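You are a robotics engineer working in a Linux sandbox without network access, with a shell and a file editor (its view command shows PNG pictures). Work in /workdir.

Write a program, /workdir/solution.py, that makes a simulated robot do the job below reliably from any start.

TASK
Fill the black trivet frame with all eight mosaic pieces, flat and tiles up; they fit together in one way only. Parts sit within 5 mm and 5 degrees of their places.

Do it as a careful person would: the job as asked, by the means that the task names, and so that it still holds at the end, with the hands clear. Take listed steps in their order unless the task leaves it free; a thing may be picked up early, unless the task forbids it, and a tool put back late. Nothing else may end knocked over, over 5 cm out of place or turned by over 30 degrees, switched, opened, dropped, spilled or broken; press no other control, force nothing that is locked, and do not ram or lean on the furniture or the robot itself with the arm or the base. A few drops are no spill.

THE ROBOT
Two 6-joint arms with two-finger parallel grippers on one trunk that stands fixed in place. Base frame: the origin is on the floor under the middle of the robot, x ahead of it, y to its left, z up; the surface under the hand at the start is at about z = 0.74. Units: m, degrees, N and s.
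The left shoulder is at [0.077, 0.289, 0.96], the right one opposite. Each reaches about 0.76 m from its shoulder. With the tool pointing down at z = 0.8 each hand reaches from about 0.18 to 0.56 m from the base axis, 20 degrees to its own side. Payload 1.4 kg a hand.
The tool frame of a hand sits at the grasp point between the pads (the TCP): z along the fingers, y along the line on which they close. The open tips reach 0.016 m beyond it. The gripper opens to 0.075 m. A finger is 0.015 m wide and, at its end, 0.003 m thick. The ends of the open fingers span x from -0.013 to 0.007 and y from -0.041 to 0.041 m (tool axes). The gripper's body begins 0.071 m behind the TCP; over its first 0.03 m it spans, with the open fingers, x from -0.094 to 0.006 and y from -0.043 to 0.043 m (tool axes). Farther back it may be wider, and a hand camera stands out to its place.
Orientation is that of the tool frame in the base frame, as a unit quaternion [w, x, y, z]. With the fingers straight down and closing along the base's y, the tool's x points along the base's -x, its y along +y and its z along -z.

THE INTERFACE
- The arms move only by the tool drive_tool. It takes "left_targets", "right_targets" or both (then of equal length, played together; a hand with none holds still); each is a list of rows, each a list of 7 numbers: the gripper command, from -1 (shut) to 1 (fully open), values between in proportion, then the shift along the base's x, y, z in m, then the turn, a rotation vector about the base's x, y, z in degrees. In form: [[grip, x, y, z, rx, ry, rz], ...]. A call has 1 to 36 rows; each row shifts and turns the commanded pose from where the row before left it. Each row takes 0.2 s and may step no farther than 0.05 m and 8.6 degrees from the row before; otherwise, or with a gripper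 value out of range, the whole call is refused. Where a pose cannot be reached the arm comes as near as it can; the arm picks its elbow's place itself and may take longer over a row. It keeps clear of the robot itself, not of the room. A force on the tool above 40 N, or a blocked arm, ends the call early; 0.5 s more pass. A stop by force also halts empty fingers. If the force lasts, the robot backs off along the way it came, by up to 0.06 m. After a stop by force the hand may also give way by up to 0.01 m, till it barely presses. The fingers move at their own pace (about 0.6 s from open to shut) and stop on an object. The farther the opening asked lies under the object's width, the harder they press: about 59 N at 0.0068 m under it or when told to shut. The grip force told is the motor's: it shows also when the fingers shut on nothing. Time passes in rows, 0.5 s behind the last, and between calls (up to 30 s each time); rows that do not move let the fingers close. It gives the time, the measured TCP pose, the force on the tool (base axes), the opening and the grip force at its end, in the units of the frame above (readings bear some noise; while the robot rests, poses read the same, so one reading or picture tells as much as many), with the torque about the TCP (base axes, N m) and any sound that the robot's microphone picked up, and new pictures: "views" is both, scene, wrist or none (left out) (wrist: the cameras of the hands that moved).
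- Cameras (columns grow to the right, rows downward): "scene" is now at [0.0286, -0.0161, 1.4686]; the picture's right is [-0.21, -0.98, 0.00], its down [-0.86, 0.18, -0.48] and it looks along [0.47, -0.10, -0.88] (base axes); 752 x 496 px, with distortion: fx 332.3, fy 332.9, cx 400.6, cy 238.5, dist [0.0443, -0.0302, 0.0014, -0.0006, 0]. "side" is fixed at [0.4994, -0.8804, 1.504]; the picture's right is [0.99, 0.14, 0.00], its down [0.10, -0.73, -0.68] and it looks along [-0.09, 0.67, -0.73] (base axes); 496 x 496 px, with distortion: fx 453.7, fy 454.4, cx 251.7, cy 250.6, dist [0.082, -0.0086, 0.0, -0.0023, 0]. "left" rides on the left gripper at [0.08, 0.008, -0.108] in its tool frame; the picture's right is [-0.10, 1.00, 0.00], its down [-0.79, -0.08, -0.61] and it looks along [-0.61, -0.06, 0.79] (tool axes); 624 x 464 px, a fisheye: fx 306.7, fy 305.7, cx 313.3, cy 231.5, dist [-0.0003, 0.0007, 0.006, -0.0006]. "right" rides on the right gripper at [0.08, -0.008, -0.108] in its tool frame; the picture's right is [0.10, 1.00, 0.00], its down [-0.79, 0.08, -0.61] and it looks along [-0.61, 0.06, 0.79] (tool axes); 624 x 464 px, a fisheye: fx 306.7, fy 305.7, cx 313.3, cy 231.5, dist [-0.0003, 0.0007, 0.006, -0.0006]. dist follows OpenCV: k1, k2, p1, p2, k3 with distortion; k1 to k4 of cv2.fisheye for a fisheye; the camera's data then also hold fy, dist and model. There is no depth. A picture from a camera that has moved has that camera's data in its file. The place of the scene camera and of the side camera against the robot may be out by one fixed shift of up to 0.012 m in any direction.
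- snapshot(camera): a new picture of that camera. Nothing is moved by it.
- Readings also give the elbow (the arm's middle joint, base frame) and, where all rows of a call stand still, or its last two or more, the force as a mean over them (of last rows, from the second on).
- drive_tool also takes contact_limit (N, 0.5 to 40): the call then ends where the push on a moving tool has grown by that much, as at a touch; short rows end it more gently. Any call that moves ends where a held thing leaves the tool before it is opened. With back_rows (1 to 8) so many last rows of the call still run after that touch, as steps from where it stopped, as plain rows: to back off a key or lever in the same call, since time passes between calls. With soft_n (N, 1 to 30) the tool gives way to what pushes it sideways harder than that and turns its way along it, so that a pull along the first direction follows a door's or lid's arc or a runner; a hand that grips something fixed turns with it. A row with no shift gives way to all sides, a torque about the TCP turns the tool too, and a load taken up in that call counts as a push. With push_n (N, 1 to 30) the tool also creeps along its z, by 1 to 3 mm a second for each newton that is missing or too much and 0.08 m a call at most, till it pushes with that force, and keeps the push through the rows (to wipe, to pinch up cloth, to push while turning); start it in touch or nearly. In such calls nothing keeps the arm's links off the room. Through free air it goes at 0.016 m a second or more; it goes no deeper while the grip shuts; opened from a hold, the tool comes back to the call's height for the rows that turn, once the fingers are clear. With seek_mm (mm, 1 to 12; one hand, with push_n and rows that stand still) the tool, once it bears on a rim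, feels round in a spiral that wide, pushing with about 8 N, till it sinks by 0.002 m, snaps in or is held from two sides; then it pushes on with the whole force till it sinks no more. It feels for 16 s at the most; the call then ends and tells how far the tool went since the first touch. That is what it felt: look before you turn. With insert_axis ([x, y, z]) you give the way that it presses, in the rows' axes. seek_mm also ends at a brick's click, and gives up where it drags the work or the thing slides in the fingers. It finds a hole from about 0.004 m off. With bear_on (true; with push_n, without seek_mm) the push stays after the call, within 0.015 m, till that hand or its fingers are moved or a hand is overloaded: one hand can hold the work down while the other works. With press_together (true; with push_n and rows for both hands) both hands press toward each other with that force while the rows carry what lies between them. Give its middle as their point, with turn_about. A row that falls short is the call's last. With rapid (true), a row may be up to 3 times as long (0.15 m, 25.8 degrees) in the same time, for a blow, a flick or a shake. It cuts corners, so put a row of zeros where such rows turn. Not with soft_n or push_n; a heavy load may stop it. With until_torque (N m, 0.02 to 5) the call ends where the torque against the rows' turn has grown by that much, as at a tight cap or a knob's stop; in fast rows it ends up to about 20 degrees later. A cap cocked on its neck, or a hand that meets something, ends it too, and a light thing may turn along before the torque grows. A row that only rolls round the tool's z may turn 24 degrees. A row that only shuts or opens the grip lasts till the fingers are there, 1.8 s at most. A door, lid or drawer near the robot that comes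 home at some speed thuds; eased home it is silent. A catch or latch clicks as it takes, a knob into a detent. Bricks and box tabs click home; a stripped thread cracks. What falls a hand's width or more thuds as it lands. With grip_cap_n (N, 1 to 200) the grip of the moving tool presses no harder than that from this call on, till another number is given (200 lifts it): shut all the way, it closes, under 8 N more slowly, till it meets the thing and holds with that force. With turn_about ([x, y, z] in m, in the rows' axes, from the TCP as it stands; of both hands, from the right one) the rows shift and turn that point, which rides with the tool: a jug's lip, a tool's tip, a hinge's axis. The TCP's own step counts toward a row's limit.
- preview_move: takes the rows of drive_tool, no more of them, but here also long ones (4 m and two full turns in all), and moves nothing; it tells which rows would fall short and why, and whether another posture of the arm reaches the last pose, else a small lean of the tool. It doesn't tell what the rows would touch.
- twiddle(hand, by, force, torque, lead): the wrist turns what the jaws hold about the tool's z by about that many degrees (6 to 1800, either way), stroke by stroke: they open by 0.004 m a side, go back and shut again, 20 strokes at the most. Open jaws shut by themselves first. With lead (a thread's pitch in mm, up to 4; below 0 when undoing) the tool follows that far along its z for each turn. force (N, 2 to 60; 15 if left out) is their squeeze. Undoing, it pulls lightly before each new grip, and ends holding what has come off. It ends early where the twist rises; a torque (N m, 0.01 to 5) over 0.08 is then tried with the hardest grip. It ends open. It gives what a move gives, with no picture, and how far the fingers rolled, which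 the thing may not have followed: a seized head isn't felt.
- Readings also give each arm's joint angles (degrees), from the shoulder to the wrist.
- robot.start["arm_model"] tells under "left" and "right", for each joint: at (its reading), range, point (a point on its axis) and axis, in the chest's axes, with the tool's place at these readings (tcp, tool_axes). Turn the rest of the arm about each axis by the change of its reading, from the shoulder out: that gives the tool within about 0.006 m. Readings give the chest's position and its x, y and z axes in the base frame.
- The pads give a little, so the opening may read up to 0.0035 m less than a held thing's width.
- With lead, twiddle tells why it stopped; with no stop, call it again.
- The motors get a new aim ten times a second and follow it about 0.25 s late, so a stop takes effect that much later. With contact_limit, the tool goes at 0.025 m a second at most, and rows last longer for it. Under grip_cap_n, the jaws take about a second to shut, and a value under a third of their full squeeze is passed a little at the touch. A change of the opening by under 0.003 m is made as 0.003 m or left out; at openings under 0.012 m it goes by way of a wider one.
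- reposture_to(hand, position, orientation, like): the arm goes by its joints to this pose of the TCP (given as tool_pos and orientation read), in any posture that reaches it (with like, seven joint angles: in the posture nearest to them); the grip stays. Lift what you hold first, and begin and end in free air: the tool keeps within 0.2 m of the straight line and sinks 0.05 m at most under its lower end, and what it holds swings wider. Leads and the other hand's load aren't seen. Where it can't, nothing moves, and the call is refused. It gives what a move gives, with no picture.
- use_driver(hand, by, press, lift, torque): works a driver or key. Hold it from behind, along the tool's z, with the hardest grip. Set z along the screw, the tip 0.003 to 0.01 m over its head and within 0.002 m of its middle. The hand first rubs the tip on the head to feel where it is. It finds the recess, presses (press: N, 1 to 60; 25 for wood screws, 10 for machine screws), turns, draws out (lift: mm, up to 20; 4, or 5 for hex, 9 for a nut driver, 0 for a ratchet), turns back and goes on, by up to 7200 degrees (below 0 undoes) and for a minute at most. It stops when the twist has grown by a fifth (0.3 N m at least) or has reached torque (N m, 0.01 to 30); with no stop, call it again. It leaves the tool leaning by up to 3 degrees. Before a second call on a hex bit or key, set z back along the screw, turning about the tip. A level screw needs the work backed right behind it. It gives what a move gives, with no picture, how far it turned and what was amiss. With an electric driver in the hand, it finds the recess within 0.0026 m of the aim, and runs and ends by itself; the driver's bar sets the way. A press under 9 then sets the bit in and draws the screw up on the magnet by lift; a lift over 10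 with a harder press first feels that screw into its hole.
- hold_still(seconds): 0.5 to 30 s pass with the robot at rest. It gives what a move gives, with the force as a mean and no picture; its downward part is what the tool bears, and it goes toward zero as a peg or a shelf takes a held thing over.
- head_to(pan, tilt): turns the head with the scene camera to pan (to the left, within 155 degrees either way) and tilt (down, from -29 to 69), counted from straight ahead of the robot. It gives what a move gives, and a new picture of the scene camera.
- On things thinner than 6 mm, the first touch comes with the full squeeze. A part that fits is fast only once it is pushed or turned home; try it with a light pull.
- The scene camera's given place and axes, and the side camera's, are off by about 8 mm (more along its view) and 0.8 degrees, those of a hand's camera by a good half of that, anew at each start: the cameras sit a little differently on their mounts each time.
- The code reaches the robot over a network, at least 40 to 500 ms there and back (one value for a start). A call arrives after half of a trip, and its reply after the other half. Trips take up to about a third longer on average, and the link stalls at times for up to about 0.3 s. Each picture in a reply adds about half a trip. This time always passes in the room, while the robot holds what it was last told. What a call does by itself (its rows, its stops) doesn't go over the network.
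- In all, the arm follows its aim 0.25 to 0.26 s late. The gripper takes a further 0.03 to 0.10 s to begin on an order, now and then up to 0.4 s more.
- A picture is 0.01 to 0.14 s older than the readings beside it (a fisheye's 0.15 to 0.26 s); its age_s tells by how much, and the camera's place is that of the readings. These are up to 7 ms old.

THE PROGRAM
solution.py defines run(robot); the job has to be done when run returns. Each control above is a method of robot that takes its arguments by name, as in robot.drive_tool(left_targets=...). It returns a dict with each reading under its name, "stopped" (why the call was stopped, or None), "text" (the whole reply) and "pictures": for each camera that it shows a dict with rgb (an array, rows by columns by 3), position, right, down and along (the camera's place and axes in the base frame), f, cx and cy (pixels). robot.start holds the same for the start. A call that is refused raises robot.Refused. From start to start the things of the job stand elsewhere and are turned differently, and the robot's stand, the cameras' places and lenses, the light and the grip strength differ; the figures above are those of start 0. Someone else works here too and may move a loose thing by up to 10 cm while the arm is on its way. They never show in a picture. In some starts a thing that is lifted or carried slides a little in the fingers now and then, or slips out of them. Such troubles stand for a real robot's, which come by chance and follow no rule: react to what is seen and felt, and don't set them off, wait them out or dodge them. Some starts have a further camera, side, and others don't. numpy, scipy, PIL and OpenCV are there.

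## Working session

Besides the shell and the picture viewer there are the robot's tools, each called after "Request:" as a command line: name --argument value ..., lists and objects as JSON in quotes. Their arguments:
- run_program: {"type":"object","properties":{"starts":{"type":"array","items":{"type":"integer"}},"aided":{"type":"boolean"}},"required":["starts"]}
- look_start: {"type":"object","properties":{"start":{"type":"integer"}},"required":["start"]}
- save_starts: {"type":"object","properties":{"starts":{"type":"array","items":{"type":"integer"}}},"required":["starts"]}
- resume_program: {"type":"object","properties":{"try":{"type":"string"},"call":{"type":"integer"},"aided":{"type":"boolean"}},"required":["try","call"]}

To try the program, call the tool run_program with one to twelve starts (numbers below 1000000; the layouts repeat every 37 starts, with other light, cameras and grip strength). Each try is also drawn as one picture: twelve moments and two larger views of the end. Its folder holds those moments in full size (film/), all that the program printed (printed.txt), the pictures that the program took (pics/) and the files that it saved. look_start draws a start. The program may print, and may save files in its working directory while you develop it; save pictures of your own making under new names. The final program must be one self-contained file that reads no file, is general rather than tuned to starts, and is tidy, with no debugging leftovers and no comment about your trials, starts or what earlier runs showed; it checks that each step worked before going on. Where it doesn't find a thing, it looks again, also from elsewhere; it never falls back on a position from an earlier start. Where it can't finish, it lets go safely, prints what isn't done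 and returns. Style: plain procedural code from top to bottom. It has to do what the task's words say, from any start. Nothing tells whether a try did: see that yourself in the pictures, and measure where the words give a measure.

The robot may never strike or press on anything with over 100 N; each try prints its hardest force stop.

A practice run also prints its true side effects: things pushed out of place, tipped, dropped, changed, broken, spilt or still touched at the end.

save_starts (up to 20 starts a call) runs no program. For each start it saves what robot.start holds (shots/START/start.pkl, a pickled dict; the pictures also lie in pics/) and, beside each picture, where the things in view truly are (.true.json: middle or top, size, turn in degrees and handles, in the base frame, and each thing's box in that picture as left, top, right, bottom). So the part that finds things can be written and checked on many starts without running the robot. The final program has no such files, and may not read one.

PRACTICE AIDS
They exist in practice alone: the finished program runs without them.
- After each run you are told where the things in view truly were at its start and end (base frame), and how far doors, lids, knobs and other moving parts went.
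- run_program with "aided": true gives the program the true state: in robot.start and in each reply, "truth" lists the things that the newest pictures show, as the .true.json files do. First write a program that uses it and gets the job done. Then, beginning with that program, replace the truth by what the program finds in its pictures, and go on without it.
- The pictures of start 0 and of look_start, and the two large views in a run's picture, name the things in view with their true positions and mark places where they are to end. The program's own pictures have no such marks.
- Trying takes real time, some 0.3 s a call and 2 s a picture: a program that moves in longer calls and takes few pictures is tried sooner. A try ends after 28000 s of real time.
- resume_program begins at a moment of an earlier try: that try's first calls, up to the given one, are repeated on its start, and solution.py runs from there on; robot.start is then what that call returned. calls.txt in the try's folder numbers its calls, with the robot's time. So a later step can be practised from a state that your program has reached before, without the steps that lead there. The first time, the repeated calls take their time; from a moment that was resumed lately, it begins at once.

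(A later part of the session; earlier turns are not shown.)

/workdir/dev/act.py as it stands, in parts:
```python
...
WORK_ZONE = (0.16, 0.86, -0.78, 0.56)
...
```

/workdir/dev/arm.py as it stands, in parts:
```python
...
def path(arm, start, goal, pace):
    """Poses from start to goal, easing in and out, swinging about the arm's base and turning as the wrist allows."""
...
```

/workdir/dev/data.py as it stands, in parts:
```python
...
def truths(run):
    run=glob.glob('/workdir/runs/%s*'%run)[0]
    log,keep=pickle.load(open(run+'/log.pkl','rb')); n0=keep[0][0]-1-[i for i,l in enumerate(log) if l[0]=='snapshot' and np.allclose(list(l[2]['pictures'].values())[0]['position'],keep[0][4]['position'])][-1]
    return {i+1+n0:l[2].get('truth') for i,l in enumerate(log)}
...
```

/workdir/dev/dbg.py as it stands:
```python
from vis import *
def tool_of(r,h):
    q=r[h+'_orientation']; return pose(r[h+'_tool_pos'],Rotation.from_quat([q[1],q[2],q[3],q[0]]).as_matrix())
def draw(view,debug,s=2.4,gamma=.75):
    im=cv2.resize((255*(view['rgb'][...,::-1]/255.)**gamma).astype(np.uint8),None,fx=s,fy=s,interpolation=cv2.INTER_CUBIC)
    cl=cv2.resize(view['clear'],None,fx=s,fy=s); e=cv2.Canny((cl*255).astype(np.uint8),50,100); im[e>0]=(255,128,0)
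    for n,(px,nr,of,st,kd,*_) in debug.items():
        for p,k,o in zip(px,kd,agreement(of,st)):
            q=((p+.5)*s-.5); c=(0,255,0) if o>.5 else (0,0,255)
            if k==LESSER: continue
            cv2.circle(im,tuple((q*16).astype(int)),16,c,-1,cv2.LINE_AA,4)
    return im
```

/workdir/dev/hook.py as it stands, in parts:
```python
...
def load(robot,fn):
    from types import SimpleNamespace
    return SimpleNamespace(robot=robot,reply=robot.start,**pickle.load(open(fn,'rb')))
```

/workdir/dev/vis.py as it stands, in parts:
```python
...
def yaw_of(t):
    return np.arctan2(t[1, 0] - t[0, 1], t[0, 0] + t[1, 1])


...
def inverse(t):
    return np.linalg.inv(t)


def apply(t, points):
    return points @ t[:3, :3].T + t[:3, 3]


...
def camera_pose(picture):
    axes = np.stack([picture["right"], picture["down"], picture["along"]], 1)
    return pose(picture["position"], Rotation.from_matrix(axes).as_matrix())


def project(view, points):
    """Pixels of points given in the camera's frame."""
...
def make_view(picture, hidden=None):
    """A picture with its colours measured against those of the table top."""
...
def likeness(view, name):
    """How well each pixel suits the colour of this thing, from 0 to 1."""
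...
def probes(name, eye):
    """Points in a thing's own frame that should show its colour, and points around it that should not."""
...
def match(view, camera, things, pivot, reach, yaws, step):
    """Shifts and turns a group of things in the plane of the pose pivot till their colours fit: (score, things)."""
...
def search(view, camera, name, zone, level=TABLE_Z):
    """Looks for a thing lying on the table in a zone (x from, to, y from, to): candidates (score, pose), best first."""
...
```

```bash
cd /workdir; cat dev/plan.py; cat dev/hook.py; cat dev/data.py
```

```text
from arm import *
# ---------------------------------------------------------------- choosing grips and routes

ORDER = ["white", "green", "teal", "orange", "grey", "yellow", "red", "blue"]
GRIP_DEPTH = 0.007
LEANS = np.radians([5, 15, 22, 28, 34, 40])
FINGER = np.array([[x, y * thick, z] for z, back, thick in ((0.016, -0.0034, 0.0033), (0.008, -0.011, 0.0046),
                                                            (0.0, -0.018, 0.006), (-0.012, -0.03, 0.0085))
                   for x in (0.0056, (0.0056 + back) / 2, back) for y in (0, 1)])
GROUND_STEP = 0.005
RELAY_COST = 2.5


def finger_points(*openings):
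    one = np.concatenate([FINGER + [0, opening / 2, 0] for opening in openings])
    return np.r_[one, one * [1, -1, 1]]


def footprint(name):
    return (np.zeros((1, 3)), np.full((1, 3), FRAME_HALF)) if name == "frame" else boxes_of(name)


def clearance(points, things):
    """How far the nearest of these points stays from the things."""
    least = 1.0
    for name, place in things.items():
        middles, halves = boxes_of(name)
        outside = np.abs(apply(inverse(place), points)[:, None] - middles) - halves
        least = min(least, outside.max(-1).min())
    return least


def headroom(points, things):
    """How far these points can sink before one of them meets a thing or the table."""
    least = (points[:, 2] - TABLE_Z).min()
    for name, place in things.items():
        middles, halves = boxes_of(name)
        outside = np.abs(apply(inverse(place), points)[:, None] - middles)[..., :2] - halves[:, :2]
        above = outside.max(-1).min(-1) < 0.002
        if above.any():
            least = min(least, apply(inverse(place), points[above])[:, 2].min() - 2 * halves[0, 2])
    return least


def grips_of(name):
    """Ways to hold a piece: the tool's poses in the piece's frame, the widths gripped, and how awkward each is."""
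    cells, grips = CELLS[name], []
    earlier = {n: pose(HOME[n] - HOME[name] + UP * TABLE_Z) for n in ORDER[:ORDER.index(name)]}
    for quarter, (ahead, across) in enumerate(zip(AXES, PITCH * np.roll(AXES, -1, 0))):
        runs = [(c + (n - 1) / 2 * across, n) for c in cells for n in (1, 2)
                if has_cell(name, c + (n - 1) * across) and not has_cell(name, c - across)
                and not has_cell(name, c + n * across)]
        runs += [((a + b) / 2, n) for a, n in runs for b, m in runs
                 if n == m and np.linalg.norm(b - a - PITCH * ahead) < 0.001]
        for middle, count in runs:
            lever = np.sqrt(np.mean(((cells - middle) ** 2).sum(1)))
            for lean in LEANS:
                rotation = tool_turn(quarter * np.pi / 2, lean)
                tip = middle - ahead * (0.007 - 0.008 * lean) + UP * (PIECE_H - GRIP_DEPTH)
                grip, width = pose(tip - rotation @ TIP, rotation), count * PITCH - 0.001
                hemmed = headroom(apply(grip, finger_points(width, width + 0.01)) + UP * TABLE_Z, earlier) < 0
                grips.append((grip, width, (lever / 0.035) ** 2 + abs((cells.mean(0) - middle) @ ahead) / 0.03
                              + (np.degrees(lean) - 12) ** 2 / 250 + hemmed))
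    return tuple(np.array(column) for column in zip(*grips))


GRIPS = {n: grips_of(n) for n in PIECES}


def others_than(job, name):
    return {n: t for n, t in job.things.items() if n != name}


def seat_of(frame, name):
    return frame @ pose(HOME[name] + UP * FLOOR_H)


def reach_cost(arm, tools):
    """How awkward these true tool poses are for the arm; infinite where it cannot take them."""
    tools = as_read(arm, tools)
    margin = leeway(arm, tools)
    roll = np.degrees(wrap(heading(tools) - bearing(arm, tools)))
    cramped = ramp(np.linalg.norm((tools[..., :3, 3] - 0.24 * tools[..., :3, 2] - arm.axis)[..., :2], axis=-1), 0.24, 0.14)
    return np.where(margin > 0.004, (roll / 90) ** 2 + 5 * ramp(margin, 0.03, 0.004) ** 2 + 6 * cramped ** 2, np.inf)


def seating_costs(arm, name, frame):
    """For each grip, how awkward it is to seat the piece with it."""
    grips, _, awkward = GRIPS[name]
    return reach_cost(arm, seat_of(frame, name) @ grips) + awkward


def choose_quarter(job):
    """Turns the map's frame by the quarter that puts the pieces' seats best within reach."""
    frames = [job.things["frame"] @ flat([0, 0, 0], q * np.pi / 2) for q in range(4)]
    costs = [sum(min(50, *(seating_costs(arm, n, frame).min() for arm in job.arms.values())) for n in PIECES)
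             for frame in frames]
    arm = min(job.arms.values(), key=lambda a: distance_from(a, frames[0]))
    costs = [c + 2 * abs(outward(arm, pose(f[:3, 3], DOWN)) @ f[:3, 1]) for c, f in zip(costs, frames)]
    LOG("quarter", np.round(costs, 1))
    job.things["frame"] = frames[int(np.argmin(costs))]


def free_spots(job, name):
    """Poses on the bare table where the piece could be set down for a new grip, and what speaks against each."""
    points = np.array([[x, y, TABLE_Z] for x in np.arange(0.24, 0.56, 0.02) for y in np.arange(-0.56, 0.4, 0.02)])
    radius = np.linalg.norm(CELLS[name], axis=1).max() + 0.018
    room = sample(job.ground, (points[:, 1::-1] - job.ground_origin[::-1]) / GROUND_STEP) - 0.012
    for other, place in others_than(job, name).items():
        middles, halves = footprint(other)
        outside = np.maximum(np.abs(apply(inverse(place), points)[:, None] - middles) - halves, 0)[..., :2]
        room = np.minimum(room, np.linalg.norm(outside, axis=-1).min(1) - (0 if other in job.checked else 0.008))
    room -= radius
    spots = [(flat(p, yaw), 3 * ramp(r, 0.04, 0.005) ** 2 + 8 * ramp(p[0], 0.44, 0.6) ** 2)
             for p, r in zip(points, room) if r > 0.005 for yaw in np.radians(np.arange(0, 360, 30))]
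    return tuple(np.array(column) for column in zip(*spots)) if spots else (np.zeros((0, 4, 4)), np.zeros(0))


def routes(job, name):
    """For each hand and grip, the cost of getting the held piece to its seat, and the spot to set it down on first
    (None if it can be seated at once)."""
    grips, _, awkward = GRIPS[name]
    spots, against = free_spots(job, name)
    direct = {h: seating_costs(arm, name, job.things["frame"]) + job.shunned[name, h] for h, arm in job.arms.items()}
    if not len(spots):
        return {h: (direct[h], [None] * len(grips)) for h in HANDS}
    at_spots = {h: reach_cost(arm, spots[:, None] @ grips) + 0.2 * awkward for h, arm in job.arms.items()}
    onward = direct
    for _ in range(2):
        worth = np.minimum(*((at_spots[h] + onward[h]).min(1) for h in HANDS)) + against + RELAY_COST
        by_spot = {h: at_spots[h] + worth[:, None] for h in HANDS}
        onward = {h: np.minimum(direct[h], by_spot[h].min(0)) for h in HANDS}
    return {h: (onward[h], [None if d <= o else spots[i] for d, o, i in zip(direct[h], onward[h], by_spot[h].argmin(0))])
            for h in HANDS}


def plan(job, name, hands=HANDS):
    """The hand and grip to take the piece with, or None if there is none."""
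    grips, widths, awkward = GRIPS[name]
    tools, others, onward = job.things[name] @ grips, others_than(job, name), routes(job, name)
    room = np.array([clearance(apply(t, finger_points(w, w + 0.014)), others) for t, w in zip(tools, widths)])
    tight = np.where(room > 0.001, 4 * ramp(room, 0.008, 0.001) ** 2, np.inf)
    costs = np.array([reach_cost(job.arms[h], tools) + tight + 0.2 * awkward + job.shunned[name, h] + onward[h][0]
                      for h in hands])
    row, grip = np.unravel_index(costs.argmin(), costs.shape)
    if np.isinf(costs[row, grip]):
        return None
    LOG("plan", name, hands[row], grip, "lean %d" % np.degrees(LEANS[grip % len(LEANS)]), "cost %.1f" % costs[row, grip],
        "direct" if onward[hands[row]][1][grip] is None else onward[hands[row]][1][grip][:2, 3])
    return SimpleNamespace(arm=job.arms[hands[row]], grip=grip, spot=onward[hands[row]][1][grip])
import sys,os,pickle,time,copy,numpy as np,cv2
from dbg import draw
np.set_printoptions(precision=1,suppress=True,linewidth=220)
class Wrap:
    def __init__(s,robot):
        s._r=robot; s.start=robot.start; s.Refused=robot.Refused; s.n=0; s.log=[]; s.last=robot.start; s.keep=[]
    def __getattr__(s,k):
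        f=getattr(s._r,k)
        def g(**kw):
            r=f(**kw); s.n+=1
            if r.get('stopped') or 'out of reach' in r['text']: print('   !call',s.n,k,(r.get('stopped') or '')[:110],[l for l in r['text'].split('\n') if 'out of reach' in l])
            snd=[l for l in r['text'].split('\n') if 'sound' in l or 'heard' in l or 'thud' in l]
            if snd: print('   !sound',s.n,snd)
            s.log.append((k,kw,{a:({c:{x:y for x,y in p.items() if x!='rgb'} for c,p in b.items()} if a=='pictures' else b) for a,b in r.items()}))
            s.last=r
            return r
        return g
def state(job):
    d={k:v for k,v in vars(job).items() if k not in('robot','reply','arms')}
    d['arms']={h:type(a)(**{**vars(a),'view':None}) for h,a in job.arms.items()}
    return copy.deepcopy(d)
def install(robot,images=True,n0=0):
    import arm,plan,act
    w=Wrap(robot); w.n=n0; os.makedirs('dbg',exist_ok=True)
    def LOG(*a,view=None):
        print('[%d]'%w.n,*a)
        if view is not None and images: cv2.imwrite('dbg/%04d.jpg'%w.n,draw(view,arm.DEBUG,s=1.5),[1,80])
    def KEEP(job,a,reach,view):
        d=state(job); d.pop('ground',None); d.pop('shunned',None)
        w.keep.append((w.n,a.hand,reach,d,{k:v for k,v in w.last['pictures'][a.hand].items() if k!='rgb'}))
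    for m in(arm,plan,act): m.LOG=LOG; m.KEEP=KEEP
    return w
def save(job,tag=None):
    pickle.dump(state(job),open(f'state_{tag or job.robot.n}.pkl','wb')); print('--- saved at call',job.robot.n,'clock',job.reply.get('clock'),'placed',len(job.placed))
def dump(w):
    pickle.dump((w.log,w.keep),open('log.pkl','wb'))
def load(robot,fn):
    from types import SimpleNamespace
    return SimpleNamespace(robot=robot,reply=robot.start,**pickle.load(open(fn,'rb')))
import pickle,glob,os,json,copy,cv2,numpy as np
from types import SimpleNamespace
def looks(run):
    """yield (call, hand, reach, job, picture, truth) for each kept look"""
    run=glob.glob('/workdir/runs/%s*'%run)[0]
    log,keep=pickle.load(open(run+'/log.pkl','rb'))
    fs=[f for f in sorted(glob.glob(run+'/pics/*.png'),key=lambda f:int(os.path.basename(f).split('_')[0])) if f.endswith(('left.png','right.png')) and not os.path.basename(f).startswith('000')]
    js=[json.load(open(f[:-3]+'json')) for f in fs]; k=0; out=[]
    for n,hand,reach,st,pic in keep:
        while not(fs[k].endswith(hand+'.png') and np.allclose(js[k]['position'],pic['position'],atol=2e-4)): k+=1
        out.append(SimpleNamespace(n=n,hand=hand,reach=reach,st=st,pic=pic,file=fs[k])); k+=1
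    return out
def picture(e): return {**e.pic,'rgb':cv2.imread(e.file)[...,::-1].copy()}
def job_of(e):
    p=picture(e)
    job=SimpleNamespace(robot=SimpleNamespace(snapshot=lambda camera:{'pictures':{camera:p}}),**copy.deepcopy(e.st))
    for t in list(job.things.values())+[a.hold for a in job.arms.values() if a.hold is not None]:
        u,_,w=np.linalg.svd(t[:3,:3]); t[:3,:3]=u@w
    return job
def truths(run):
    run=glob.glob('/workdir/runs/%s*'%run)[0]
    log,keep=pickle.load(open(run+'/log.pkl','rb')); n0=keep[0][0]-1-[i for i,l in enumerate(log) if l[0]=='snapshot' and np.allclose(list(l[2]['pictures'].values())[0]['position'],keep[0][4]['position'])][-1]
    return {i+1+n0:l[2].get('truth') for i,l in enumerate(log)}
SIZE={'frame':(173,173),'yellow':(51,51),'white':(51,77),'blue':(77,51),'teal':(77,77),'grey':(51,77),'green':(77,77),'orange':(77,77),'red':(77,77)}
def identify(truth,est):
    """name -> truth entry, for estimated poses"""
    out={}
    for n,T in est.items():
        c=[(np.linalg.norm(np.array(t['centre'][:2])-T[:2,3])+.03*abs((np.radians(t['yaw'])-np.arctan2(T[1,0],T[0,0])+np.pi)%(2*np.pi)-np.pi)*(n!='frame'),i) for i,t in enumerate(truth or []) if 'size' in t and t['name'] in('mosaic piece','trivet frame') and tuple(int(round(s*1000)) for s in t['size'][:2])==SIZE[n]]
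        if c and min(c)[0]<.04: out[n]=truth[min(c)[1]]
    return out
def errors(truth,est,eye):
    """errors (radial, tangential, z in mm, yaw, est tilt, true tilt) after aligning the map on the things that are not held"""
    tr=identify(truth,est); wrap=lambda a:(a+np.pi)%(2*np.pi)-np.pi
    ns=list(tr)
    if not ns: return {}
    P=np.array([est[n][:3,3]+est[n][:3,2]*(.0075 if n=='frame' else .008) for n in ns]); Q=np.array([tr[n]['centre'] for n in ns],float)
    Q[:,2]=[.7475 if n=='frame' else (tr[n]['centre'][2]+np.mean(tr[n]['foot_top_z'])*(tr[n]['tilt']==0))/(1+(tr[n]['tilt']==0)) for n in ns]
    dy=np.array([wrap((np.radians(tr[n]['yaw'])-np.arctan2(est[n][1,0],est[n][0,0]))*(4 if n=='frame' else 1))/(4 if n=='frame' else 1) for n in ns])
    return ns,P,Q,dy,tr
def rel_errors(truth,est,eye,target,refs):
    r=errors(truth,est,eye)
    if not r or target not in r[0]: return None
    ns,P,Q,dy,tr=r; m=np.array([n!=target for n in ns]); ref=np.array([n in refs and n!=target for n in ns])
    if not ref.any(): return None
    p,q=P[m,:2]-P[m,:2].mean(0),Q[m,:2]-Q[m,:2].mean(0); L=.06**2
    a=((p[:,0]*q[:,1]-p[:,1]*q[:,0]).sum()+L*dy[m].sum())/((p*p).sum()+L*m.sum())
    R=np.array([[np.cos(a),-np.sin(a)],[np.sin(a),np.cos(a)]]); E=P[:,:2]@R.T-Q[:,:2]; i=ns.index(target)
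    e=E[i]-E[ref].mean(0); o=P[i,:2]-eye[:2]; o/=np.linalg.norm(o)
    return np.array([e@o*1e3,(o[0]*e[1]-o[1]*e[0])*1e3,(P[i,2]-Q[i,2])*1e3,np.degrees(a-dy[i]),np.degrees(np.arccos(min(1,est[target][2,2]))),tr[target]['tilt']])
```

```bash
cd /workdir; cat dev/act.py
```

```text
from plan import *
import collections
# ---------------------------------------------------------------- the survey

WORK_ZONE = (0.16, 0.86, -0.78, 0.56)


def map_ground(job, view, camera):
    """Notes for each place on the table how far it is from the table's edge and from things that are no part of the job."""
    xs, ys = np.arange(*WORK_ZONE[:2], GROUND_STEP), np.arange(*WORK_ZONE[2:], GROUND_STEP)
    grid = np.stack([*np.meshgrid(xs, ys, indexing="ij"), np.full((len(xs), len(ys)), TABLE_Z)], -1)
    bare = sample(view["table"], project(view, apply(inverse(camera), grid))) > 0.3
    for name, place in job.things.items():
        middles, halves = footprint(name)
        bare |= (np.abs(apply(inverse(place), grid)[..., None, :] - middles) - halves)[..., :2].max(-1).min(-1) < 0.025
    bare = cv2.morphologyEx(bare.astype(np.uint8), cv2.MORPH_CLOSE, np.ones((3, 3)))
    job.ground = cv2.distanceTransform(np.pad(bare, 1), cv2.DIST_L2, 5)[1:-1, 1:-1] * GROUND_STEP
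    job.ground_origin = grid[0, 0, :2]


def overviews(job):
    """Views of the table, each with its camera's pose: from the head, from the side, and from both hands."""
    for arm in job.arms.values():
        park(job, arm)
    for pan in (-12, -35, 12):
        picture = job.robot.head_to(pan=pan, tilt=58)["pictures"]["scene"]
        yield make_view(picture), camera_pose(picture)
    if "side" in job.robot.start["pictures"]:
        picture = job.robot.snapshot(camera="side")["pictures"]["side"]
        yield make_view(picture), camera_pose(picture)
    for arm in job.arms.values():
        for way in np.radians([30, -5, -40]) * arm.side:
            spot = arm.axis + [0.36 * np.cos(way), 0.36 * np.sin(way), TABLE_Z + 0.2]
            travel(job, arm, pose(spot, tool_turn(way, np.radians(10))))
            yield hand_view(job, arm), true_tool(arm) @ arm.mount
        park(job, arm)


def survey(job):
    """Draws the map anew: finds the frame with what is in it, and the loose pieces."""
    tray = {n: job.things[n] for n in ["frame"] + job.placed if n in job.things}
    job.things, job.checked, job.ground = {}, set(), None
    for view, camera in overviews(job):
        if tray and "frame" not in job.things:
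            score, found = match(view, camera, tray, tray["frame"], 0.15, np.radians(np.arange(-40, 41, 8)), 0.006)
            score, found = match(view, camera, found, found["frame"], 0.008, np.radians(np.arange(-6, 7, 2)), 0.002)
            job.things.update(found if score > 0.35 else {})
        missing = [n for n in ["frame"] + PIECES if n not in job.things and n not in tray]
        candidates = [(score, n, place) for n in missing for score, place in search(view, camera, n, WORK_ZONE)]
        for score, name, place in sorted(candidates, key=lambda c: -c[0]):
            taken = any(np.linalg.norm(gap(place, t)[:2]) < 0.02 for n, t in job.things.items() if n not in tray)
            if score > 0.55 and name not in job.things and not taken:
                LOG("survey", name, "%.2f" % score, place[:2, 3] * 100, "%.0f" % np.degrees(yaw_of(place)))
                job.things[name] = place
        if job.ground is None:
            map_ground(job, view, camera)
        if len(job.things) > len(PIECES):
            break
    job.things = {**tray, **job.things}
    if len(job.things) <= len(PIECES):
        raise Trouble("cannot find: " + ", ".join(n for n in ["frame"] + PIECES if n not in job.things))
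    job.stale = False


def inspect(job):
    """Looks into the frame from close by with the nearer hand; returns that arm."""
    frame = job.things["frame"]
    arm = min(job.arms.values(), key=lambda a: distance_from(a, frame))
    call_on(job, arm)
    way = np.arctan2(*(frame[:3, 3] - arm.axis)[[1, 0]])
    set_opening(job, arm, OPEN_WIDTH)
    travel(job, arm, pose(frame[:3, 3] + UP * 0.11, tool_turn(way, np.radians(15))))
    sight(job, arm, "frame", 0.05)
    return arm


def sight(job, arm, name, reach=0.012):
    """Looks with the hand's camera, wider and wider till this thing is made out."""
    for span in (reach, 0.05, 0.13):
        seen = look(job, arm, span)
        if name in seen or (name != "frame" and see_askew(job, arm, name, min(span, 0.05))):
            return seen
    job.stale = True
    raise Trouble("lost sight of " + name)


def see_askew(job, arm, name, reach):
    """Measures in the hand's last view a piece that may lie at any height and slant; tells whether it was made out."""
    camera, others, last = true_tool(arm) @ arm.mount, others_than(job, name), job.things[name]
    slack, best = {"camera": FIXED, name: ANYHOW}, (0, last)
    slants = [np.zeros(3)] + [s * a for s in (0.13, 0.3) for a in AXES]
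    guesses = [last] + [pose([*last[:2, 3], TABLE_Z + height], turn(slant) @ turn(UP * yaw_of(last)))
                        for slant in slants for height in (0.008, 0.016, 0.024)]
    for guess in guesses:
        score, found = 1.0, {name: guess}
        if guess is not last:
            score, found = match(arm.view, camera, found, flat(guess[:3, 3], 0), reach + 0.015,
                                 np.radians(np.arange(-15, 16, 5)), 0.002)
        if score > 0.35:
            _, found, quality = fit(arm.view, camera, found, slack, others)
            count, share = quality[name]
            best = max(best, (share * (count >= 15), found[name]), key=lambda b: b[0])
        if best[0] > 0.85:
            break
    LOG("askew", name, "%.2f" % best[0], "heights", heights(name, best[1]) * 1e3)
    if best[0] > 0.65:
        job.things[name] = best[1]
        job.askew.add(name)
    return best[0] > 0.65


# ---------------------------------------------------------------- taking and setting down

def heights(name, place):
    """How high the underside of each of the piece's cells is above the table."""
    return apply(place, CELLS[name])[:, 2] - TABLE_Z


def carried(arm):
    return true_tool(arm) @ arm.hold


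def check_hold(job, arm):
    """Makes sure that the piece is still in the fingers."""
    if arm.width < arm.gripped - 0.004:
        name, job.stale = arm.held, True
        let_go(job, arm)
        raise Trouble(name + " slipped out of the fingers")


def let_go(job, arm):
    """Opens the fingers a little and draws the hand up."""
    job.things[arm.held], arm.held = carried(arm), None
    set_opening(job, arm, min(arm.gripped + 0.01, OPEN_WIDTH))
    move(job, arm, drawn_in(arm, shifted(arm.command, UP * 0.045), 0.002), pace=0.012)


def pick(job, name, choice):
    """Grips the piece and lifts it; returns the choice of grip and route as it stands after a close look."""
    arm, (grips, widths, _) = choice.arm, GRIPS[name]
    call_on(job, arm)
    arm.opening = OPEN_WIDTH
    travel(job, arm, shifted(job.things[name] @ grips[choice.grip], UP * 0.07))
    sight(job, arm, name, 0.05)
    choice = plan(job, name, [arm.hand])
    if choice is None:
        raise Trouble("no grip on " + name)
    grip, width = grips[choice.grip], widths[choice.grip]
    job.shunned[name, arm.hand][choice.grip] += 0.7
    arm.opening = width + 0.016
    travel(job, arm, shifted(job.things[name] @ grip, UP * 0.024))
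    for _ in range(4):
        sight(job, arm, name)
        goal = job.things[name] @ grip
        miss = gap(goal, true_tool(arm))
        LOG("  pick miss", miss * UNITS)
        if np.linalg.norm(miss[:2]) < 0.006 and np.linalg.norm(miss[3:]) < 0.06:
            break
        steer(job, arm, drawn_in(arm, shifted(goal, UP * 0.02), 0.002), tries=1)
    steer(job, arm, shifted(goal, UP * 0.012), tries=1)
    steer(job, arm, goal, across=0.002, upright=0.0012, contact_limit=14)
    miss = gap(inverse(job.things[name] @ grip) @ true_tool(arm) @ pose(TIP), pose(TIP))
    LOG("  at grasp", miss * UNITS)
    arm.hold = inverse(grip @ nudged(pose(TIP), miss * [1, 0, 1, 0, 1, 0]) @ pose(-TIP))
    set_opening(job, arm, 0)
    arm.held, arm.gripped = name, width
    if abs(arm.width + 0.001 - width) > 0.003:
        let_go(job, arm)
        raise Trouble("missed the grip on " + name)
    job.askew.discard(name)
    move(job, arm, drawn_in(arm, shifted(arm.command, UP * 0.025), 0.002), pace=0.008)
    check_hold(job, arm)
    look(job, arm)
    return choice


def set_down(job, arm, spot):
    """Lays the held piece on the table."""
    travel(job, arm, shifted(spot, UP * 0.034) @ inverse(arm.hold))
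    check_hold(job, arm)
    before = job.things["frame"]
    look(job, arm, 0.04)
    check_hold(job, arm)
    spot = shifted(spot, gap(job.things["frame"], before)[:3])
    steer(job, arm, shifted(spot, UP * 0.01) @ inverse(arm.hold), tries=1, contact_limit=14)
    steer(job, arm, shifted(spot, -UP * 0.002) @ inverse(arm.hold), across=1, upright=0.002, tries=2, contact_limit=12)
    name = arm.held
    LOG("  set down", heights(name, carried(arm)) * 1e3)
    let_go(job, arm)
    job.things[name] = flat([*job.things[name][:2, 3], TABLE_Z], yaw_of(job.things[name]))
    job.checked.discard(name)
    look(job, arm)


# ---------------------------------------------------------------- seating a piece

HOVER_H, BESIDE_H = 0.030, 0.019


def in_frame(job, name, place):
    """The middles of the piece's cells, along the frame's sides from its middle."""
    return apply(inverse(job.things["frame"]) @ place, CELLS[name])[:, :2]


def side_gaps(job, name, cells):
    """The gaps between cells at these places in the frame and each cell of the other pieces in it."""
    others = np.concatenate([in_frame(job, n, job.things[n]) for n in job.placed if n != name] + [np.ones((1, 2))])
    return np.abs(cells[..., None, :] - others).max(-1) - 2 * PIECE_HALF


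def rim_gap(cells):
    return POCKET_HALF - PIECE_HALF - np.abs(cells).max()


def entry_of(job, name):
    """The pose in the frame, near the seat, at which the piece passes its neighbours most freely, and the gap there."""
    line = np.arange(-0.009, 0.0091, 0.00025)
    shifts = np.stack(np.meshgrid(line, line), -1).reshape(-1, 1, 2)
    options = []
    for yaw in np.radians(np.arange(-3, 3.1, 1)):
        gaps = side_gaps(job, name, (CELLS[name] @ turn(UP * yaw).T + HOME[name])[:, :2] + shifts)
        risk = np.exp(-gaps / 0.001).sum((1, 2)) + (shifts ** 2).sum((1, 2)) / 0.012 ** 2 + (yaw / 0.08) ** 2
        i = risk.argmin()
        options.append((risk[i], flat(HOME[name] + np.r_[shifts[i, 0], 0], yaw), gaps[i].min()))
    return min(options, key=lambda option: option[0])[1:]


def inward_of(name):
    """The way in the frame that leads away from the rims which the piece's seat lies against."""
    edge = 2.4 * PITCH
    return (SOLVED[name].min(0) < -edge) * 1.0 - (SOLVED[name].max(0) > edge)


def watch(job, arm, reach=0.012):
    """Looks at the held piece and the frame; returns the piece's cells in the frame and their heights."""
    check_hold(job, arm)
    sight(job, arm, "frame", reach)
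    check_hold(job, arm)
    place = carried(arm)
    return in_frame(job, arm.held, place), heights(arm.held, place)


def hold_at(job, arm, place, height, **options):
    """Brings the held piece to a pose in the frame at this height."""
    steer(job, arm, job.things["frame"] @ shifted(place, UP * height) @ inverse(arm.hold), **options)


def lower(job, arm, depth):
    move(job, arm, shifted(arm.command, -UP * depth), pace=0.005, contact_limit=12)


def enter(job, arm):
    """Lowers the held piece between its neighbours, to just above the rim."""
    name = arm.held
    travel(job, arm, job.things["frame"] @ shifted(entry_of(job, name)[0], UP * 0.036) @ inverse(arm.hold))
    cells, levels = watch(job, arm, 0.05)
    for attempt in range(30):
        entry, room = entry_of(job, name)
        free = side_gaps(job, name, cells).min()
        off = gap(carried(arm), job.things["frame"] @ entry)
        LOG("  enter", attempt, "free %.1f of %.1f" % (min(free, 1) * 1e3, min(room, 1) * 1e3), "off", off * UNITS, "levels", levels * 1e3)
        if levels.max() < 0.0222 and free > -0.001:
            return
        aimed = free > min(0.0018, room - 0.0006) and np.linalg.norm(off[:2]) < 0.006 and np.ptp(levels) < 0.0025
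        if aimed:
            lower(job, arm, levels.mean() - BESIDE_H)
        else:
            if levels.min() < 0.026:
                move(job, arm, shifted(arm.command, UP * (HOVER_H - levels.min())), pace=0.005)
            hold_at(job, arm, entry, HOVER_H, across=max(0.0005, min(room, 0.003) / 2), upright=0.002)
        cells, levels = watch(job, arm)
    raise Trouble(name + " does not pass its neighbours")


def home_in(job, arm):
    """Pushes the held piece in from over the rim and lowers it as far as the fingers can go."""
    name = arm.held
    target = pose(HOME[name] + 0.0018 * inward_of(name))
    cells, levels = in_frame(job, name, carried(arm)), heights(name, carried(arm))
    for attempt in range(12):
        off = np.abs(cells - apply(target, CELLS[name])[:, :2]).max()
        fingers = apply(true_tool(arm), finger_points(arm.gripped, arm.gripped + 0.01))
        depth = min(levels.min() - FLOOR_H, headroom(fingers, {n: job.things[n] for n in ["frame"] + job.placed}))
        LOG("  home", attempt, "rim %.1f off %.1f depth %.1f" % (rim_gap(cells) * 1e3, off * 1e3, depth * 1e3), "levels", levels * 1e3)
        inside = levels.max() < FRAME_H - 0.002
        if not inside and (rim_gap(cells) < 0.0011 - 0.0001 * attempt or off > 0.0022 + 0.0002 * attempt):
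            if levels.min() < 0.0165:
                move(job, arm, shifted(arm.command, UP * (BESIDE_H - levels.min())), pace=0.005)
            hold_at(job, arm, target, BESIDE_H, across=0.001, upright=0.0015, tries=3, contact_limit=15)
        elif depth > 0.002:
            lower(job, arm, depth)
        else:
            return
        cells, levels = watch(job, arm)


def is_seated(job, name):
    place = job.things[name]
    return (heights(name, place).max() < FLOOR_H + 0.003
            and np.abs(in_frame(job, name, place) - SOLVED[name][:, :2]).max() < 0.008)


def seat(job, arm):
    """Puts the held piece in its place and checks that it lies there."""
    name = arm.held
    enter(job, arm)
    home_in(job, arm)
    let_go(job, arm)
    job.things[name] = flat([*job.things[name][:2, 3], TABLE_Z + FLOOR_H], yaw_of(job.things[name]))
    job.askew.add(name)
    sight(job, arm, "frame")
    see_askew(job, arm, name, 0.005)
    LOG("  seated?", name, is_seated(job, name), gap(job.things[name], seat_of(job.things["frame"], name)) * UNITS)
    if is_seated(job, name):
        job.things[name] = flat([*job.things[name][:2, 3], TABLE_Z + FLOOR_H], yaw_of(job.things[name]))
        job.askew.discard(name)
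        job.placed.append(name)


# ---------------------------------------------------------------- the job

def begin(robot):
    job = SimpleNamespace(robot=robot, arms={h: make_arm(robot.start, h) for h in HANDS}, things={}, placed=[],
                          checked=set(), askew=set(), stale=True, turned=False,
                          shunned={(n, h): np.zeros(len(GRIPS[n][0])) for n in PIECES for h in HANDS})
    take_reply(job, robot.start)
    for arm in job.arms.values():
        calibrate(job, arm)
    return job


def step(job):
    """Does the next thing that the job needs."""
    if job.stale:
        survey(job)
    if not job.turned:
        inspect(job)
        choose_quarter(job)
        job.turned = True
    name = next(n for n in ORDER if n not in job.placed)
    choice = plan(job, name)
    if choice is None:
        raise Trouble("no grip on " + name)
    choice = pick(job, name, choice)
    if choice.spot is None:
        seat(job, choice.arm)
    else:
        set_down(job, choice.arm, choice.spot)
```

```bash
cd /workdir; ls runs; for s in 0 11 13; do echo == $s; grep -n -B12 -A6 'TROUBLE' runs/013_start$s/out.txt | cut -c1-200 | head -60; done
```

```text
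003_start11
004_start0
005_start0
006_start9
007_start9
008_start9
009_start9
010_start9
011_start9
012_start9
013_start0
013_start11
013_start13
== 0
153-[132]   home 2 rim 1.4 off 1.7 depth 0.3 levels [14.7 14.5 14.3 14.6 14.3]
154-[135] look frame 62/0.68 white 48/1.00 green 60/0.95 teal 60/0.93 orange 60/0.95 grey 59/0.90
155-[135] askew grey 0.91 heights [9.3 9.1 8.9 9.2 8.9]
156-[135]   seated? grey True [ 0.  -3.4  1.1 -0.3  0.2 -0.1]
157---- saved at call 135 clock 220.6 placed 5
158-[135] plan yellow right 12 lean 5 cost 5.8 direct
159-[137] look blue 48/0.88
160-[137] askew yellow 0.39 heights [-6.2  3.5 -4.7]
161-[138] look blue 48/0.88
162-[138] askew yellow 0.40 heights [ 0.8 11.3  2.3]
163-[139] look blue 48/0.86
164-[139] askew yellow 0.42 heights [ 3.8  3.6 -3.4]
165:TROUBLE lost sight of yellow
166---- saved at call 139 clock 226.9 placed 5
167-[141] survey red 0.87 [34.  24.1] -106
168-[141] survey blue 0.86 [ 43.5 -35.9] 4
169-[141] survey yellow 0.71 [ 41.7 -57.2] 58
170-[141] plan yellow right 43 lean 14 cost 2.5 direct
171-[143] look blue 20/1.00 yellow 36/0.90
== 11
89-[84] askew green 0.78 heights [9.3 9.1 9.  8.9 8.5]
90-[84]   seated? green True [-2.4 -2.3  1.  -0.3  0.9  1.2]
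91---- saved at call 84 clock 134.0 placed 2
92-[84] plan teal left 7 lean 14 cost 4.6 [0.4 0. ]
93-[88] look frame 61/0.77 white 5/0.85 green 27/0.82 teal 60/0.86
94-[88] plan teal left 8 lean 22 cost 4.7 [0.4 0. ]
95-[90] look frame 38/0.99 white 0/0.00 green 7/1.00 teal 60/0.87
96-[90]   pick miss [ -0.3  -1.9 -26.2  -0.2  -0.   -0.3]
97-[93]   at grasp [ 1.1 -0.1 -0.4 -0.1  0.4 -0. ]
98-[96] held teal 54/0.84 [-0.6 -0.3 -1.5  0.3  0.2  0.1]
99-[96] look frame 39/1.00 white 4/1.00 green 13/0.94
100-   !call 97 drive_tool stopped in row 9 (left hand): the held thing left the tool; the commanded pose is now the measured one []
101:TROUBLE teal slipped out of the fingers
102---- saved at call 99 clock 168.0 placed 2
103-[101] survey red 0.87 [ 33.6 -18.4] -38
104-[101] survey teal 0.87 [44.8  1.2] -70
105-[101] survey grey 0.87 [ 58.1 -43.4] -150
106-[101] survey blue 0.87 [ 37.1 -32. ] 78
107-[101] survey orange 0.75 [ 52.3 -62.5] -10
--
191-[177]   home 2 rim 2.0 off 0.8 depth 0.7 levels [16.7 16.7 16.8 16.4 16.5]
192-[180] look frame 82/0.86 white 37/1.00 green 56/0.89 teal 58/0.88 orange 60/1.00 grey 60/0.88
193-[180] askew grey 0.87 heights [8.5 8.5 8.5 8.5 8.5]
194-[180]   seated? grey True [ 1.  -4.3  0.5 -0.  -0.  -0.5]
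195---- saved at call 180 clock 301.7 placed 5
196-[180] plan yellow right 43 lean 14 cost 3.1 direct
197-[182] look frame 28/0.80 white 0/0.00 green 0/0.00 teal 0/0.00 orange 10/0.84 grey 0/0.00
198-[182] askew yellow 0.51 heights [2.2 2.7 6.5]
199-[183] look frame 28/0.81 white 0/0.00 green 0/0.00 teal 0/0.00 orange 10/0.85 grey 0/0.00
200-[183] askew yellow 0.54 heights [4.6 4.5 4.5]
201-[184] look frame 28/0.79 white 0/0.00 green 0/0.00 teal 0/0.00 orange 10/0.86 grey 0/0.00
202-[184] askew yellow 0.38 heights [18.9 15.  28. ]
203:TROUBLE lost sight of yellow
204-PLACED ['white', 'green', 'teal', 'orange', 'grey']
== 13
133-[120]   enter 1 free 0.9 of 1.0 off [ 1.1  0.1 31.6 -0.2  0.6  0.5] levels [31.4 31.5 31.5 31.7 31.8]
134-[122] held grey 40/0.93 [-0.1  0.1  0.2 -0.2 -0.1 -0.2]
135-[122] look frame 46/0.93 white 48/1.00 green 60/1.00 teal 44/0.79 orange 45/0.98
136-[122]   enter 2 free 0.6 of 1.0 off [-0.4 -0.2 20.4 -0.2  1.   0.9] levels [20.2 20.2 20.3 20.6 20.7]
137-[122]   home 0 rim -5.2 off 8.0 depth 3.4 levels [20.2 20.2 20.3 20.6 20.7]
138-[125] held grey 40/0.93 [-0.4 -0.   0.6  1.  -0.3  0.5]
139-[125] look frame 52/0.90 white 48/1.00 green 60/0.97 teal 41/0.83 orange 38/0.99
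140-[125]   home 1 rim 1.8 off 1.0 depth 0.9 levels [17.8 17.7 17.6 17.5 17.3]
141-[128] look frame 88/0.85 white 48/0.99 green 60/0.90 teal 60/0.86 orange 55/0.98 grey 60/0.90
142-[128] askew grey 0.90 heights [10.1 10.8 11.6  9.8 11.3]
143-[128]   seated? grey False [-0.7 -1.4  2.7 -1.7 -0.8 -0.7]
144---- saved at call 128 clock 240.4 placed 4
145:TROUBLE no grip on grey
146---- saved at call 128 clock 240.4 placed 4
147:TROUBLE no grip on grey
148-PLACED ['white', 'green', 'teal', 'orange']
```

```bash
cd /workdir; cat dev/mont.py dev/dbg.py; python dev/mont.py /tmp/m.png 2 0.8 runs/013_start0/dbg/0137.jpg runs/013_start0/dbg/0143.jpg runs/013_start11/dbg/0182.jpg runs/013_start13/dbg/0128.jpg
```

```text
import cv2,sys,numpy as np
def mont(files,cols,out,scale=1.0):
    ims=[cv2.imread(f) for f in files]
    ims=[cv2.resize(i,None,fx=scale,fy=scale,interpolation=cv2.INTER_AREA) for i in ims]
    h=max(i.shape[0] for i in ims); w=max(i.shape[1] for i in ims)
    rows=(len(ims)+cols-1)//cols
    M=np.zeros((rows*h,cols*w,3),np.uint8)
    for k,i in enumerate(ims):
        cv2.putText(i,files[k][-34:],(3,12),0,0.4,(0,255,255),1)
        M[k//cols*h:k//cols*h+i.shape[0],k%cols*w:k%cols*w+i.shape[1]]=i
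    cv2.imwrite(out,M)
if __name__=='__main__':
    mont(sys.argv[4:],int(sys.argv[2]),sys.argv[1],float(sys.argv[3]))
from vis import *
def tool_of(r,h):
    q=r[h+'_orientation']; return pose(r[h+'_tool_pos'],Rotation.from_quat([q[1],q[2],q[3],q[0]]).as_matrix())
def draw(view,debug,s=2.4,gamma=.75):
    im=cv2.resize((255*(view['rgb'][...,::-1]/255.)**gamma).astype(np.uint8),None,fx=s,fy=s,interpolation=cv2.INTER_CUBIC)
    cl=cv2.resize(view['clear'],None,fx=s,fy=s); e=cv2.Canny((cl*255).astype(np.uint8),50,100); im[e>0]=(255,128,0)
    for n,(px,nr,of,st,kd,*_) in debug.items():
        for p,k,o in zip(px,kd,agreement(of,st)):
            q=((p+.5)*s-.5); c=(0,255,0) if o>.5 else (0,0,255)
            if k==LESSER: continue
            cv2.circle(im,tuple((q*16).astype(int)),16,c,-1,cv2.LINE_AA,4)
    return im
```

View /tmp/m.png

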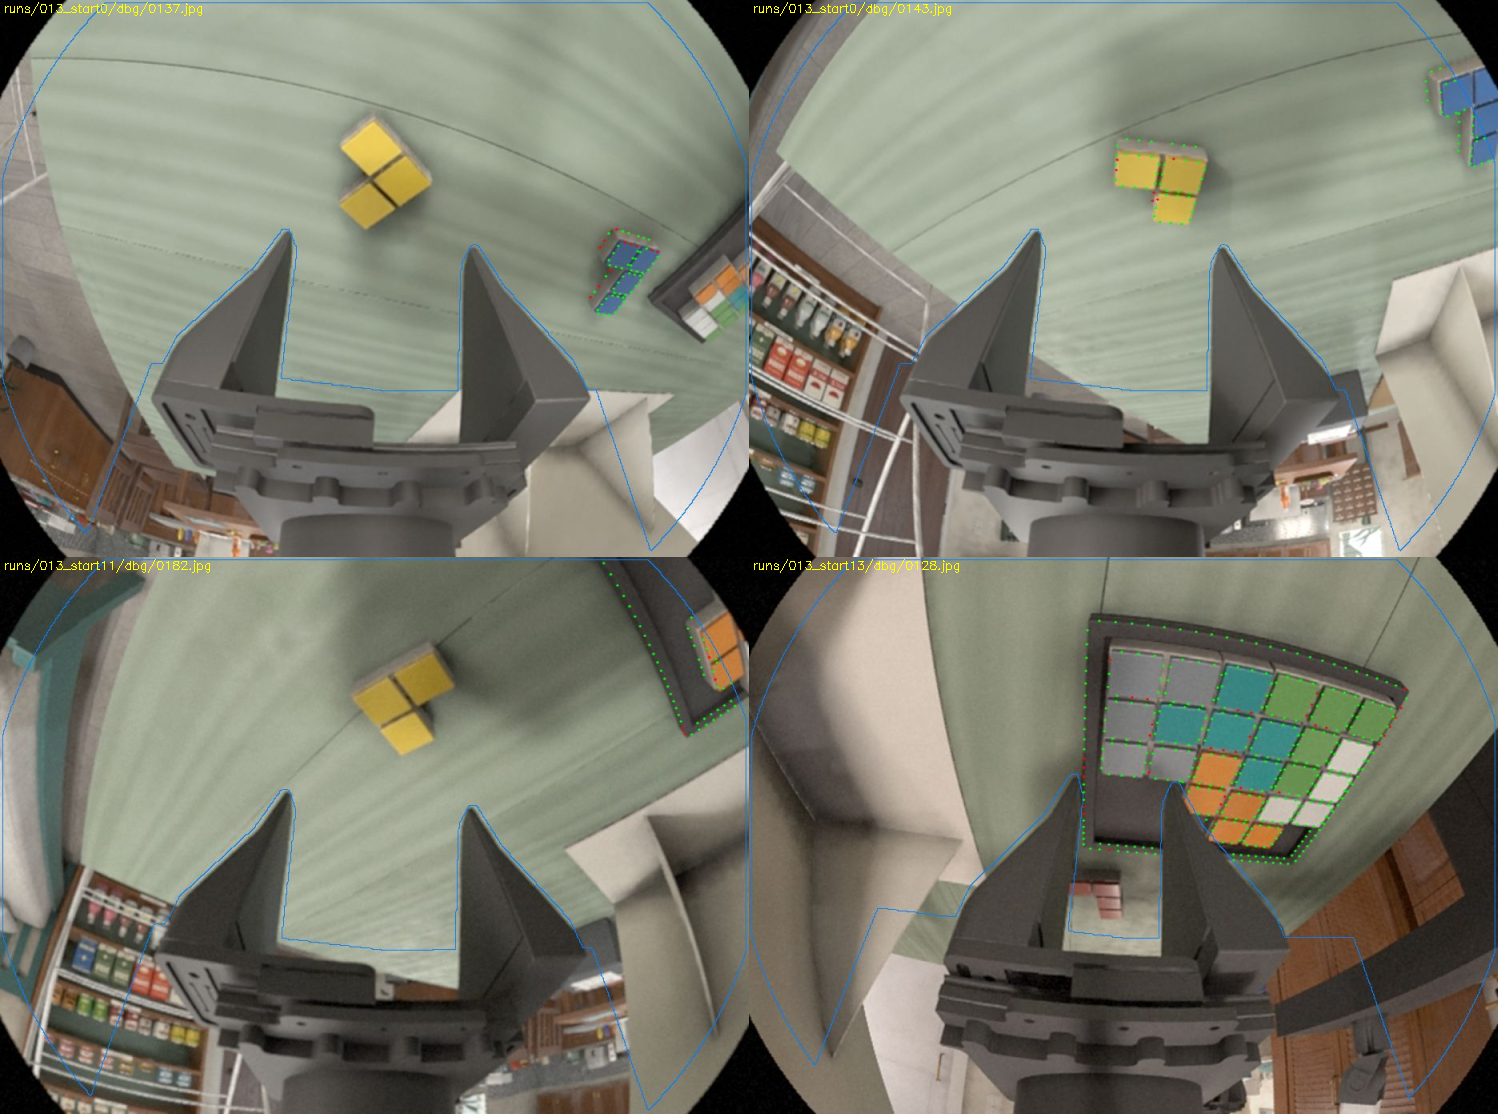

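```bash
cd /workdir; for s in 0 11 13; do echo == $s; grep 'survey yellow' runs/013_start$s/out.txt; python - <<E
import sys; sys.path.insert(0,'dev')
from data import *
T=truths('013_start$s')
last=None
for n in sorted(T):
    for t in T[n] or []:
        if t['name']=='mosaic piece' and tuple(int(round(s*1000)) for s in t['size'][:2])==(51,51):
            k=(round(t['centre'][0],2),round(t['centre'][1],2),round(t['yaw']/5)*5)
            if k!=last and t['centre'][2]<.75: print(n,t['centre'],t['yaw'])
            last=k
E
done; cat dev/t7.py | head -50
```

```text
== 0
[5] survey yellow 0.71 [ 40.1 -56.1] -78
[141] survey yellow 0.71 [ 41.7 -57.2] 58
1 [0.431, -0.568, 0.748] 58.0
149 [0.431, -0.568, 0.748] 57.0
== 11
[5] survey yellow 0.74 [ 45.5 -47.2] 36
[101] survey yellow 0.75 [ 45.5 -47.2] 36
1 [0.457, -0.445, 0.748] 167.0
== 13
[5] survey yellow 0.74 [ 42.8 -25.2] 44
1 [0.426, -0.233, 0.748] 175.0
from act import *
import pickle,glob,json,time,vis,sys
from PIL import Image
np.set_printoptions(precision=2,suppress=True,linewidth=200)
def pic(f):
    p=json.load(open(f[:-3]+'json')); p['rgb']=np.array(Image.open(f).convert('RGB')); return p
fs=sorted(glob.glob('../runs/007_start9/pics/*_right.png'))
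data=[]
for nm,ids in(('grey',range(3,15)),('teal',range(19,27))):
  st=pickle.load(open(f'../runs/007_start9/state_{nm}.pkl','rb')); a=st['arms']['right']
  for i in ids:
    p=pic(fs[i]); data.append([nm,make_view(p,gripper_mask(p,a.mount,a.width)),a.mount,a.hold])
orig={n:PIECE_EDGES[n] for n in PIECES}
def cls(nm):
    P,_,O,K=orig[nm]; h=np.abs(((P[:,None]-CELLS[nm])*O[:,None]).sum(-1)).min(1)
    return np.where(K==TILE_TOP,0,np.where(K==FOOT,3,np.where(h<.012,1,2)))
par=np.zeros((4,2))
for it in range(8):
    H=np.zeros((8,8));b=np.zeros(8);qs=[]
    for nm in('grey','teal'):
        P,T,O,K=orig[nm];c=cls(nm); PIECE_EDGES[nm]=(P+O*par[c,:1]+UP*par[c,1:],T,O,K)
    for d in data:
        nm,v,m,h=d;D={}
        _,fd,q=fit(v,m,{nm:h},{'camera':FIXED,nm:np.array([.004]*3+[.1]*3)},widths=(2,1.2,.8),debug=D); d[3]=fd[nm]; qs.append(q[nm][1])
        px,nr,of,s,kd,ix,g=D[nm];P,T,O,K=PIECE_EDGES[nm];c=cls(nm)[ix];R=fd[nm][:3,:3]
        w=s*np.exp(-.5*(of/.9)**2);t=w.sum(1)+1e-9;o=(w*of).sum(1)/t;tr=t/(t+.2)
        J=np.c_[g,np.cross(P[ix]@R.T,g)];A=np.zeros((len(ix),4,2));A[np.arange(len(ix)),c,0]=(g*(O[ix]@R.T)).sum(1);A[np.arange(len(ix)),c,1]=g@R[:,2];A=A.reshape(-1,8)
        sw=np.sqrt(tr)[:,None];J=J*sw;A=A*sw;o=o*sw[:,0];Pm=np.eye(len(o))-J@np.linalg.pinv(J)
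        H+=A.T@Pm@A;b+=A.T@Pm@o
    H+=np.diag([1e6,1e14]+[1e6]*6)
    par+=np.linalg.solve(H,b).reshape(4,2); print(it,par.ravel()*1e3,np.mean(qs))
print(np.sqrt(np.diag(np.linalg.inv(H)))*1e3*.5)
from dbg import draw
ims=[]
for k in(2,14):
    nm,v,m,h=data[k];P,T,O,K=PIECE_EDGES[nm];s=6
    im=cv2.resize((255*(v['rgb'][...,::-1]/255.)**.6).astype(np.uint8),None,fx=s,fy=s,interpolation=cv2.INTER_CUBIC)
    vis_=~covered(apply(h,P+.0008*(O+UP)),m[:3,3],{nm:h})
    for p,kk in zip(project(v,apply(inverse(m)@h,P))[vis_],cls(nm)[vis_]): cv2.circle(im,tuple((((p+.5)*s-.5)).astype(int)),2,[(0,0,255),(255,0,0),(0,255,255),(255,0,255)][kk],-1)
    ims.append(im[100*s:260*s,(270 if k==2 else 250)*s:][:,:200*s])
cv2.imwrite('z.png',np.vstack(ims))
```

```bash
cd /workdir/dev; ls ../runs/013_start0/pics | head -12; cat > t9.py <<'E'
from act import *
import json,glob,sys
from PIL import Image
def pic(f):
    p=json.load(open(f[:-3]+'json')); p['rgb']=np.array(Image.open(f).convert('RGB')); return p
ims=[]
for s in (0,11,13):
    f=sorted(glob.glob(f'../runs/013_start{s}/pics/*_scene.png'))[1]; p=pic(f); v=make_view(p); cam=camera_pose(p)
    sc,pl=search(v,cam,'yellow',WORK_ZONE)[0]; print(f,sc,pl[:2,3],np.degrees(yaw_of(pl)))
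    print([ '%d:%.2f'%(y,match(v,cam,{'yellow':pl},pl,.02,[np.radians(y)],.001)[0]) for y in range(0,360,15)])
    c=project(v,apply(inverse(cam),pl[:3,3])).astype(int); k=10
    L=likeness(v,'yellow')
    a=cv2.resize(p['rgb'][c[1]-22:c[1]+22,c[0]-22:c[0]+22,::-1],None,fx=k,fy=k,interpolation=cv2.INTER_NEAREST)
    b=cv2.resize(np.dstack([(L*255).astype(np.uint8)]*3)[c[1]-22:c[1]+22,c[0]-22:c[0]+22],None,fx=k,fy=k,interpolation=cv2.INTER_NEAREST)
    for pts,col in zip(probes('yellow',None),((0,0,255),(255,0,0))):
        for q in project(v,apply(inverse(cam)@pl,pts)): cv2.circle(b,tuple(((q-c+22.5)*k).astype(int)),3,col,-1)
    ims.append(np.vstack([a,b]))
cv2.imwrite('/tmp/m.png',np.hstack(ims))
E
python t9.py
```

```text
000_left.json
000_left.png
000_right.json
000_right.png
000_scene.json
000_scene.png
000_side.json
000_side.png
001_left.json
001_left.png
002_right.json
002_right.png
../runs/013_start0/pics/006_scene.png 0.7086005370848184 [ 0.40115846 -0.56081116] -78.00000000000003
['0:0.71', '15:0.64', '30:0.53', '45:0.54', '60:0.48', '75:0.50', '90:0.55', '105:0.56', '120:0.58', '135:0.69', '150:0.60', '165:0.58', '180:0.67', '195:0.58', '210:0.54', '225:0.54', '240:0.56', '255:0.46', '270:0.47', '285:0.50', '300:0.46', '315:0.54', '330:0.58', '345:0.55']
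../runs/013_start11/pics/006_scene.png 0.74226264435613 [ 0.45513397 -0.4725    ] 36.0
['0:0.74', '15:0.60', '30:0.56', '45:0.53', '60:0.52', '75:0.58', '90:0.60', '105:0.57', '120:0.59', '135:0.69', '150:0.59', '165:0.54', '180:0.59', '195:0.55', '210:0.50', '225:0.55', '240:0.51', '255:0.53', '270:0.51', '285:0.46', '300:0.49', '315:0.53', '330:0.60', '345:0.66']
../runs/013_start13/pics/006_scene.png 0.7412521874001848 [ 0.428 -0.252] 44.00000000000001
['0:0.74', '15:0.60', '30:0.57', '45:0.52', '60:0.51', '75:0.55', '90:0.63', '105:0.57', '120:0.61', '135:0.74', '150:0.60', '165:0.56', '180:0.59', '195:0.53', '210:0.52', '225:0.52', '240:0.51', '255:0.51', '270:0.51', '285:0.44', '300:0.49', '315:0.54', '330:0.59', '345:0.64']
```

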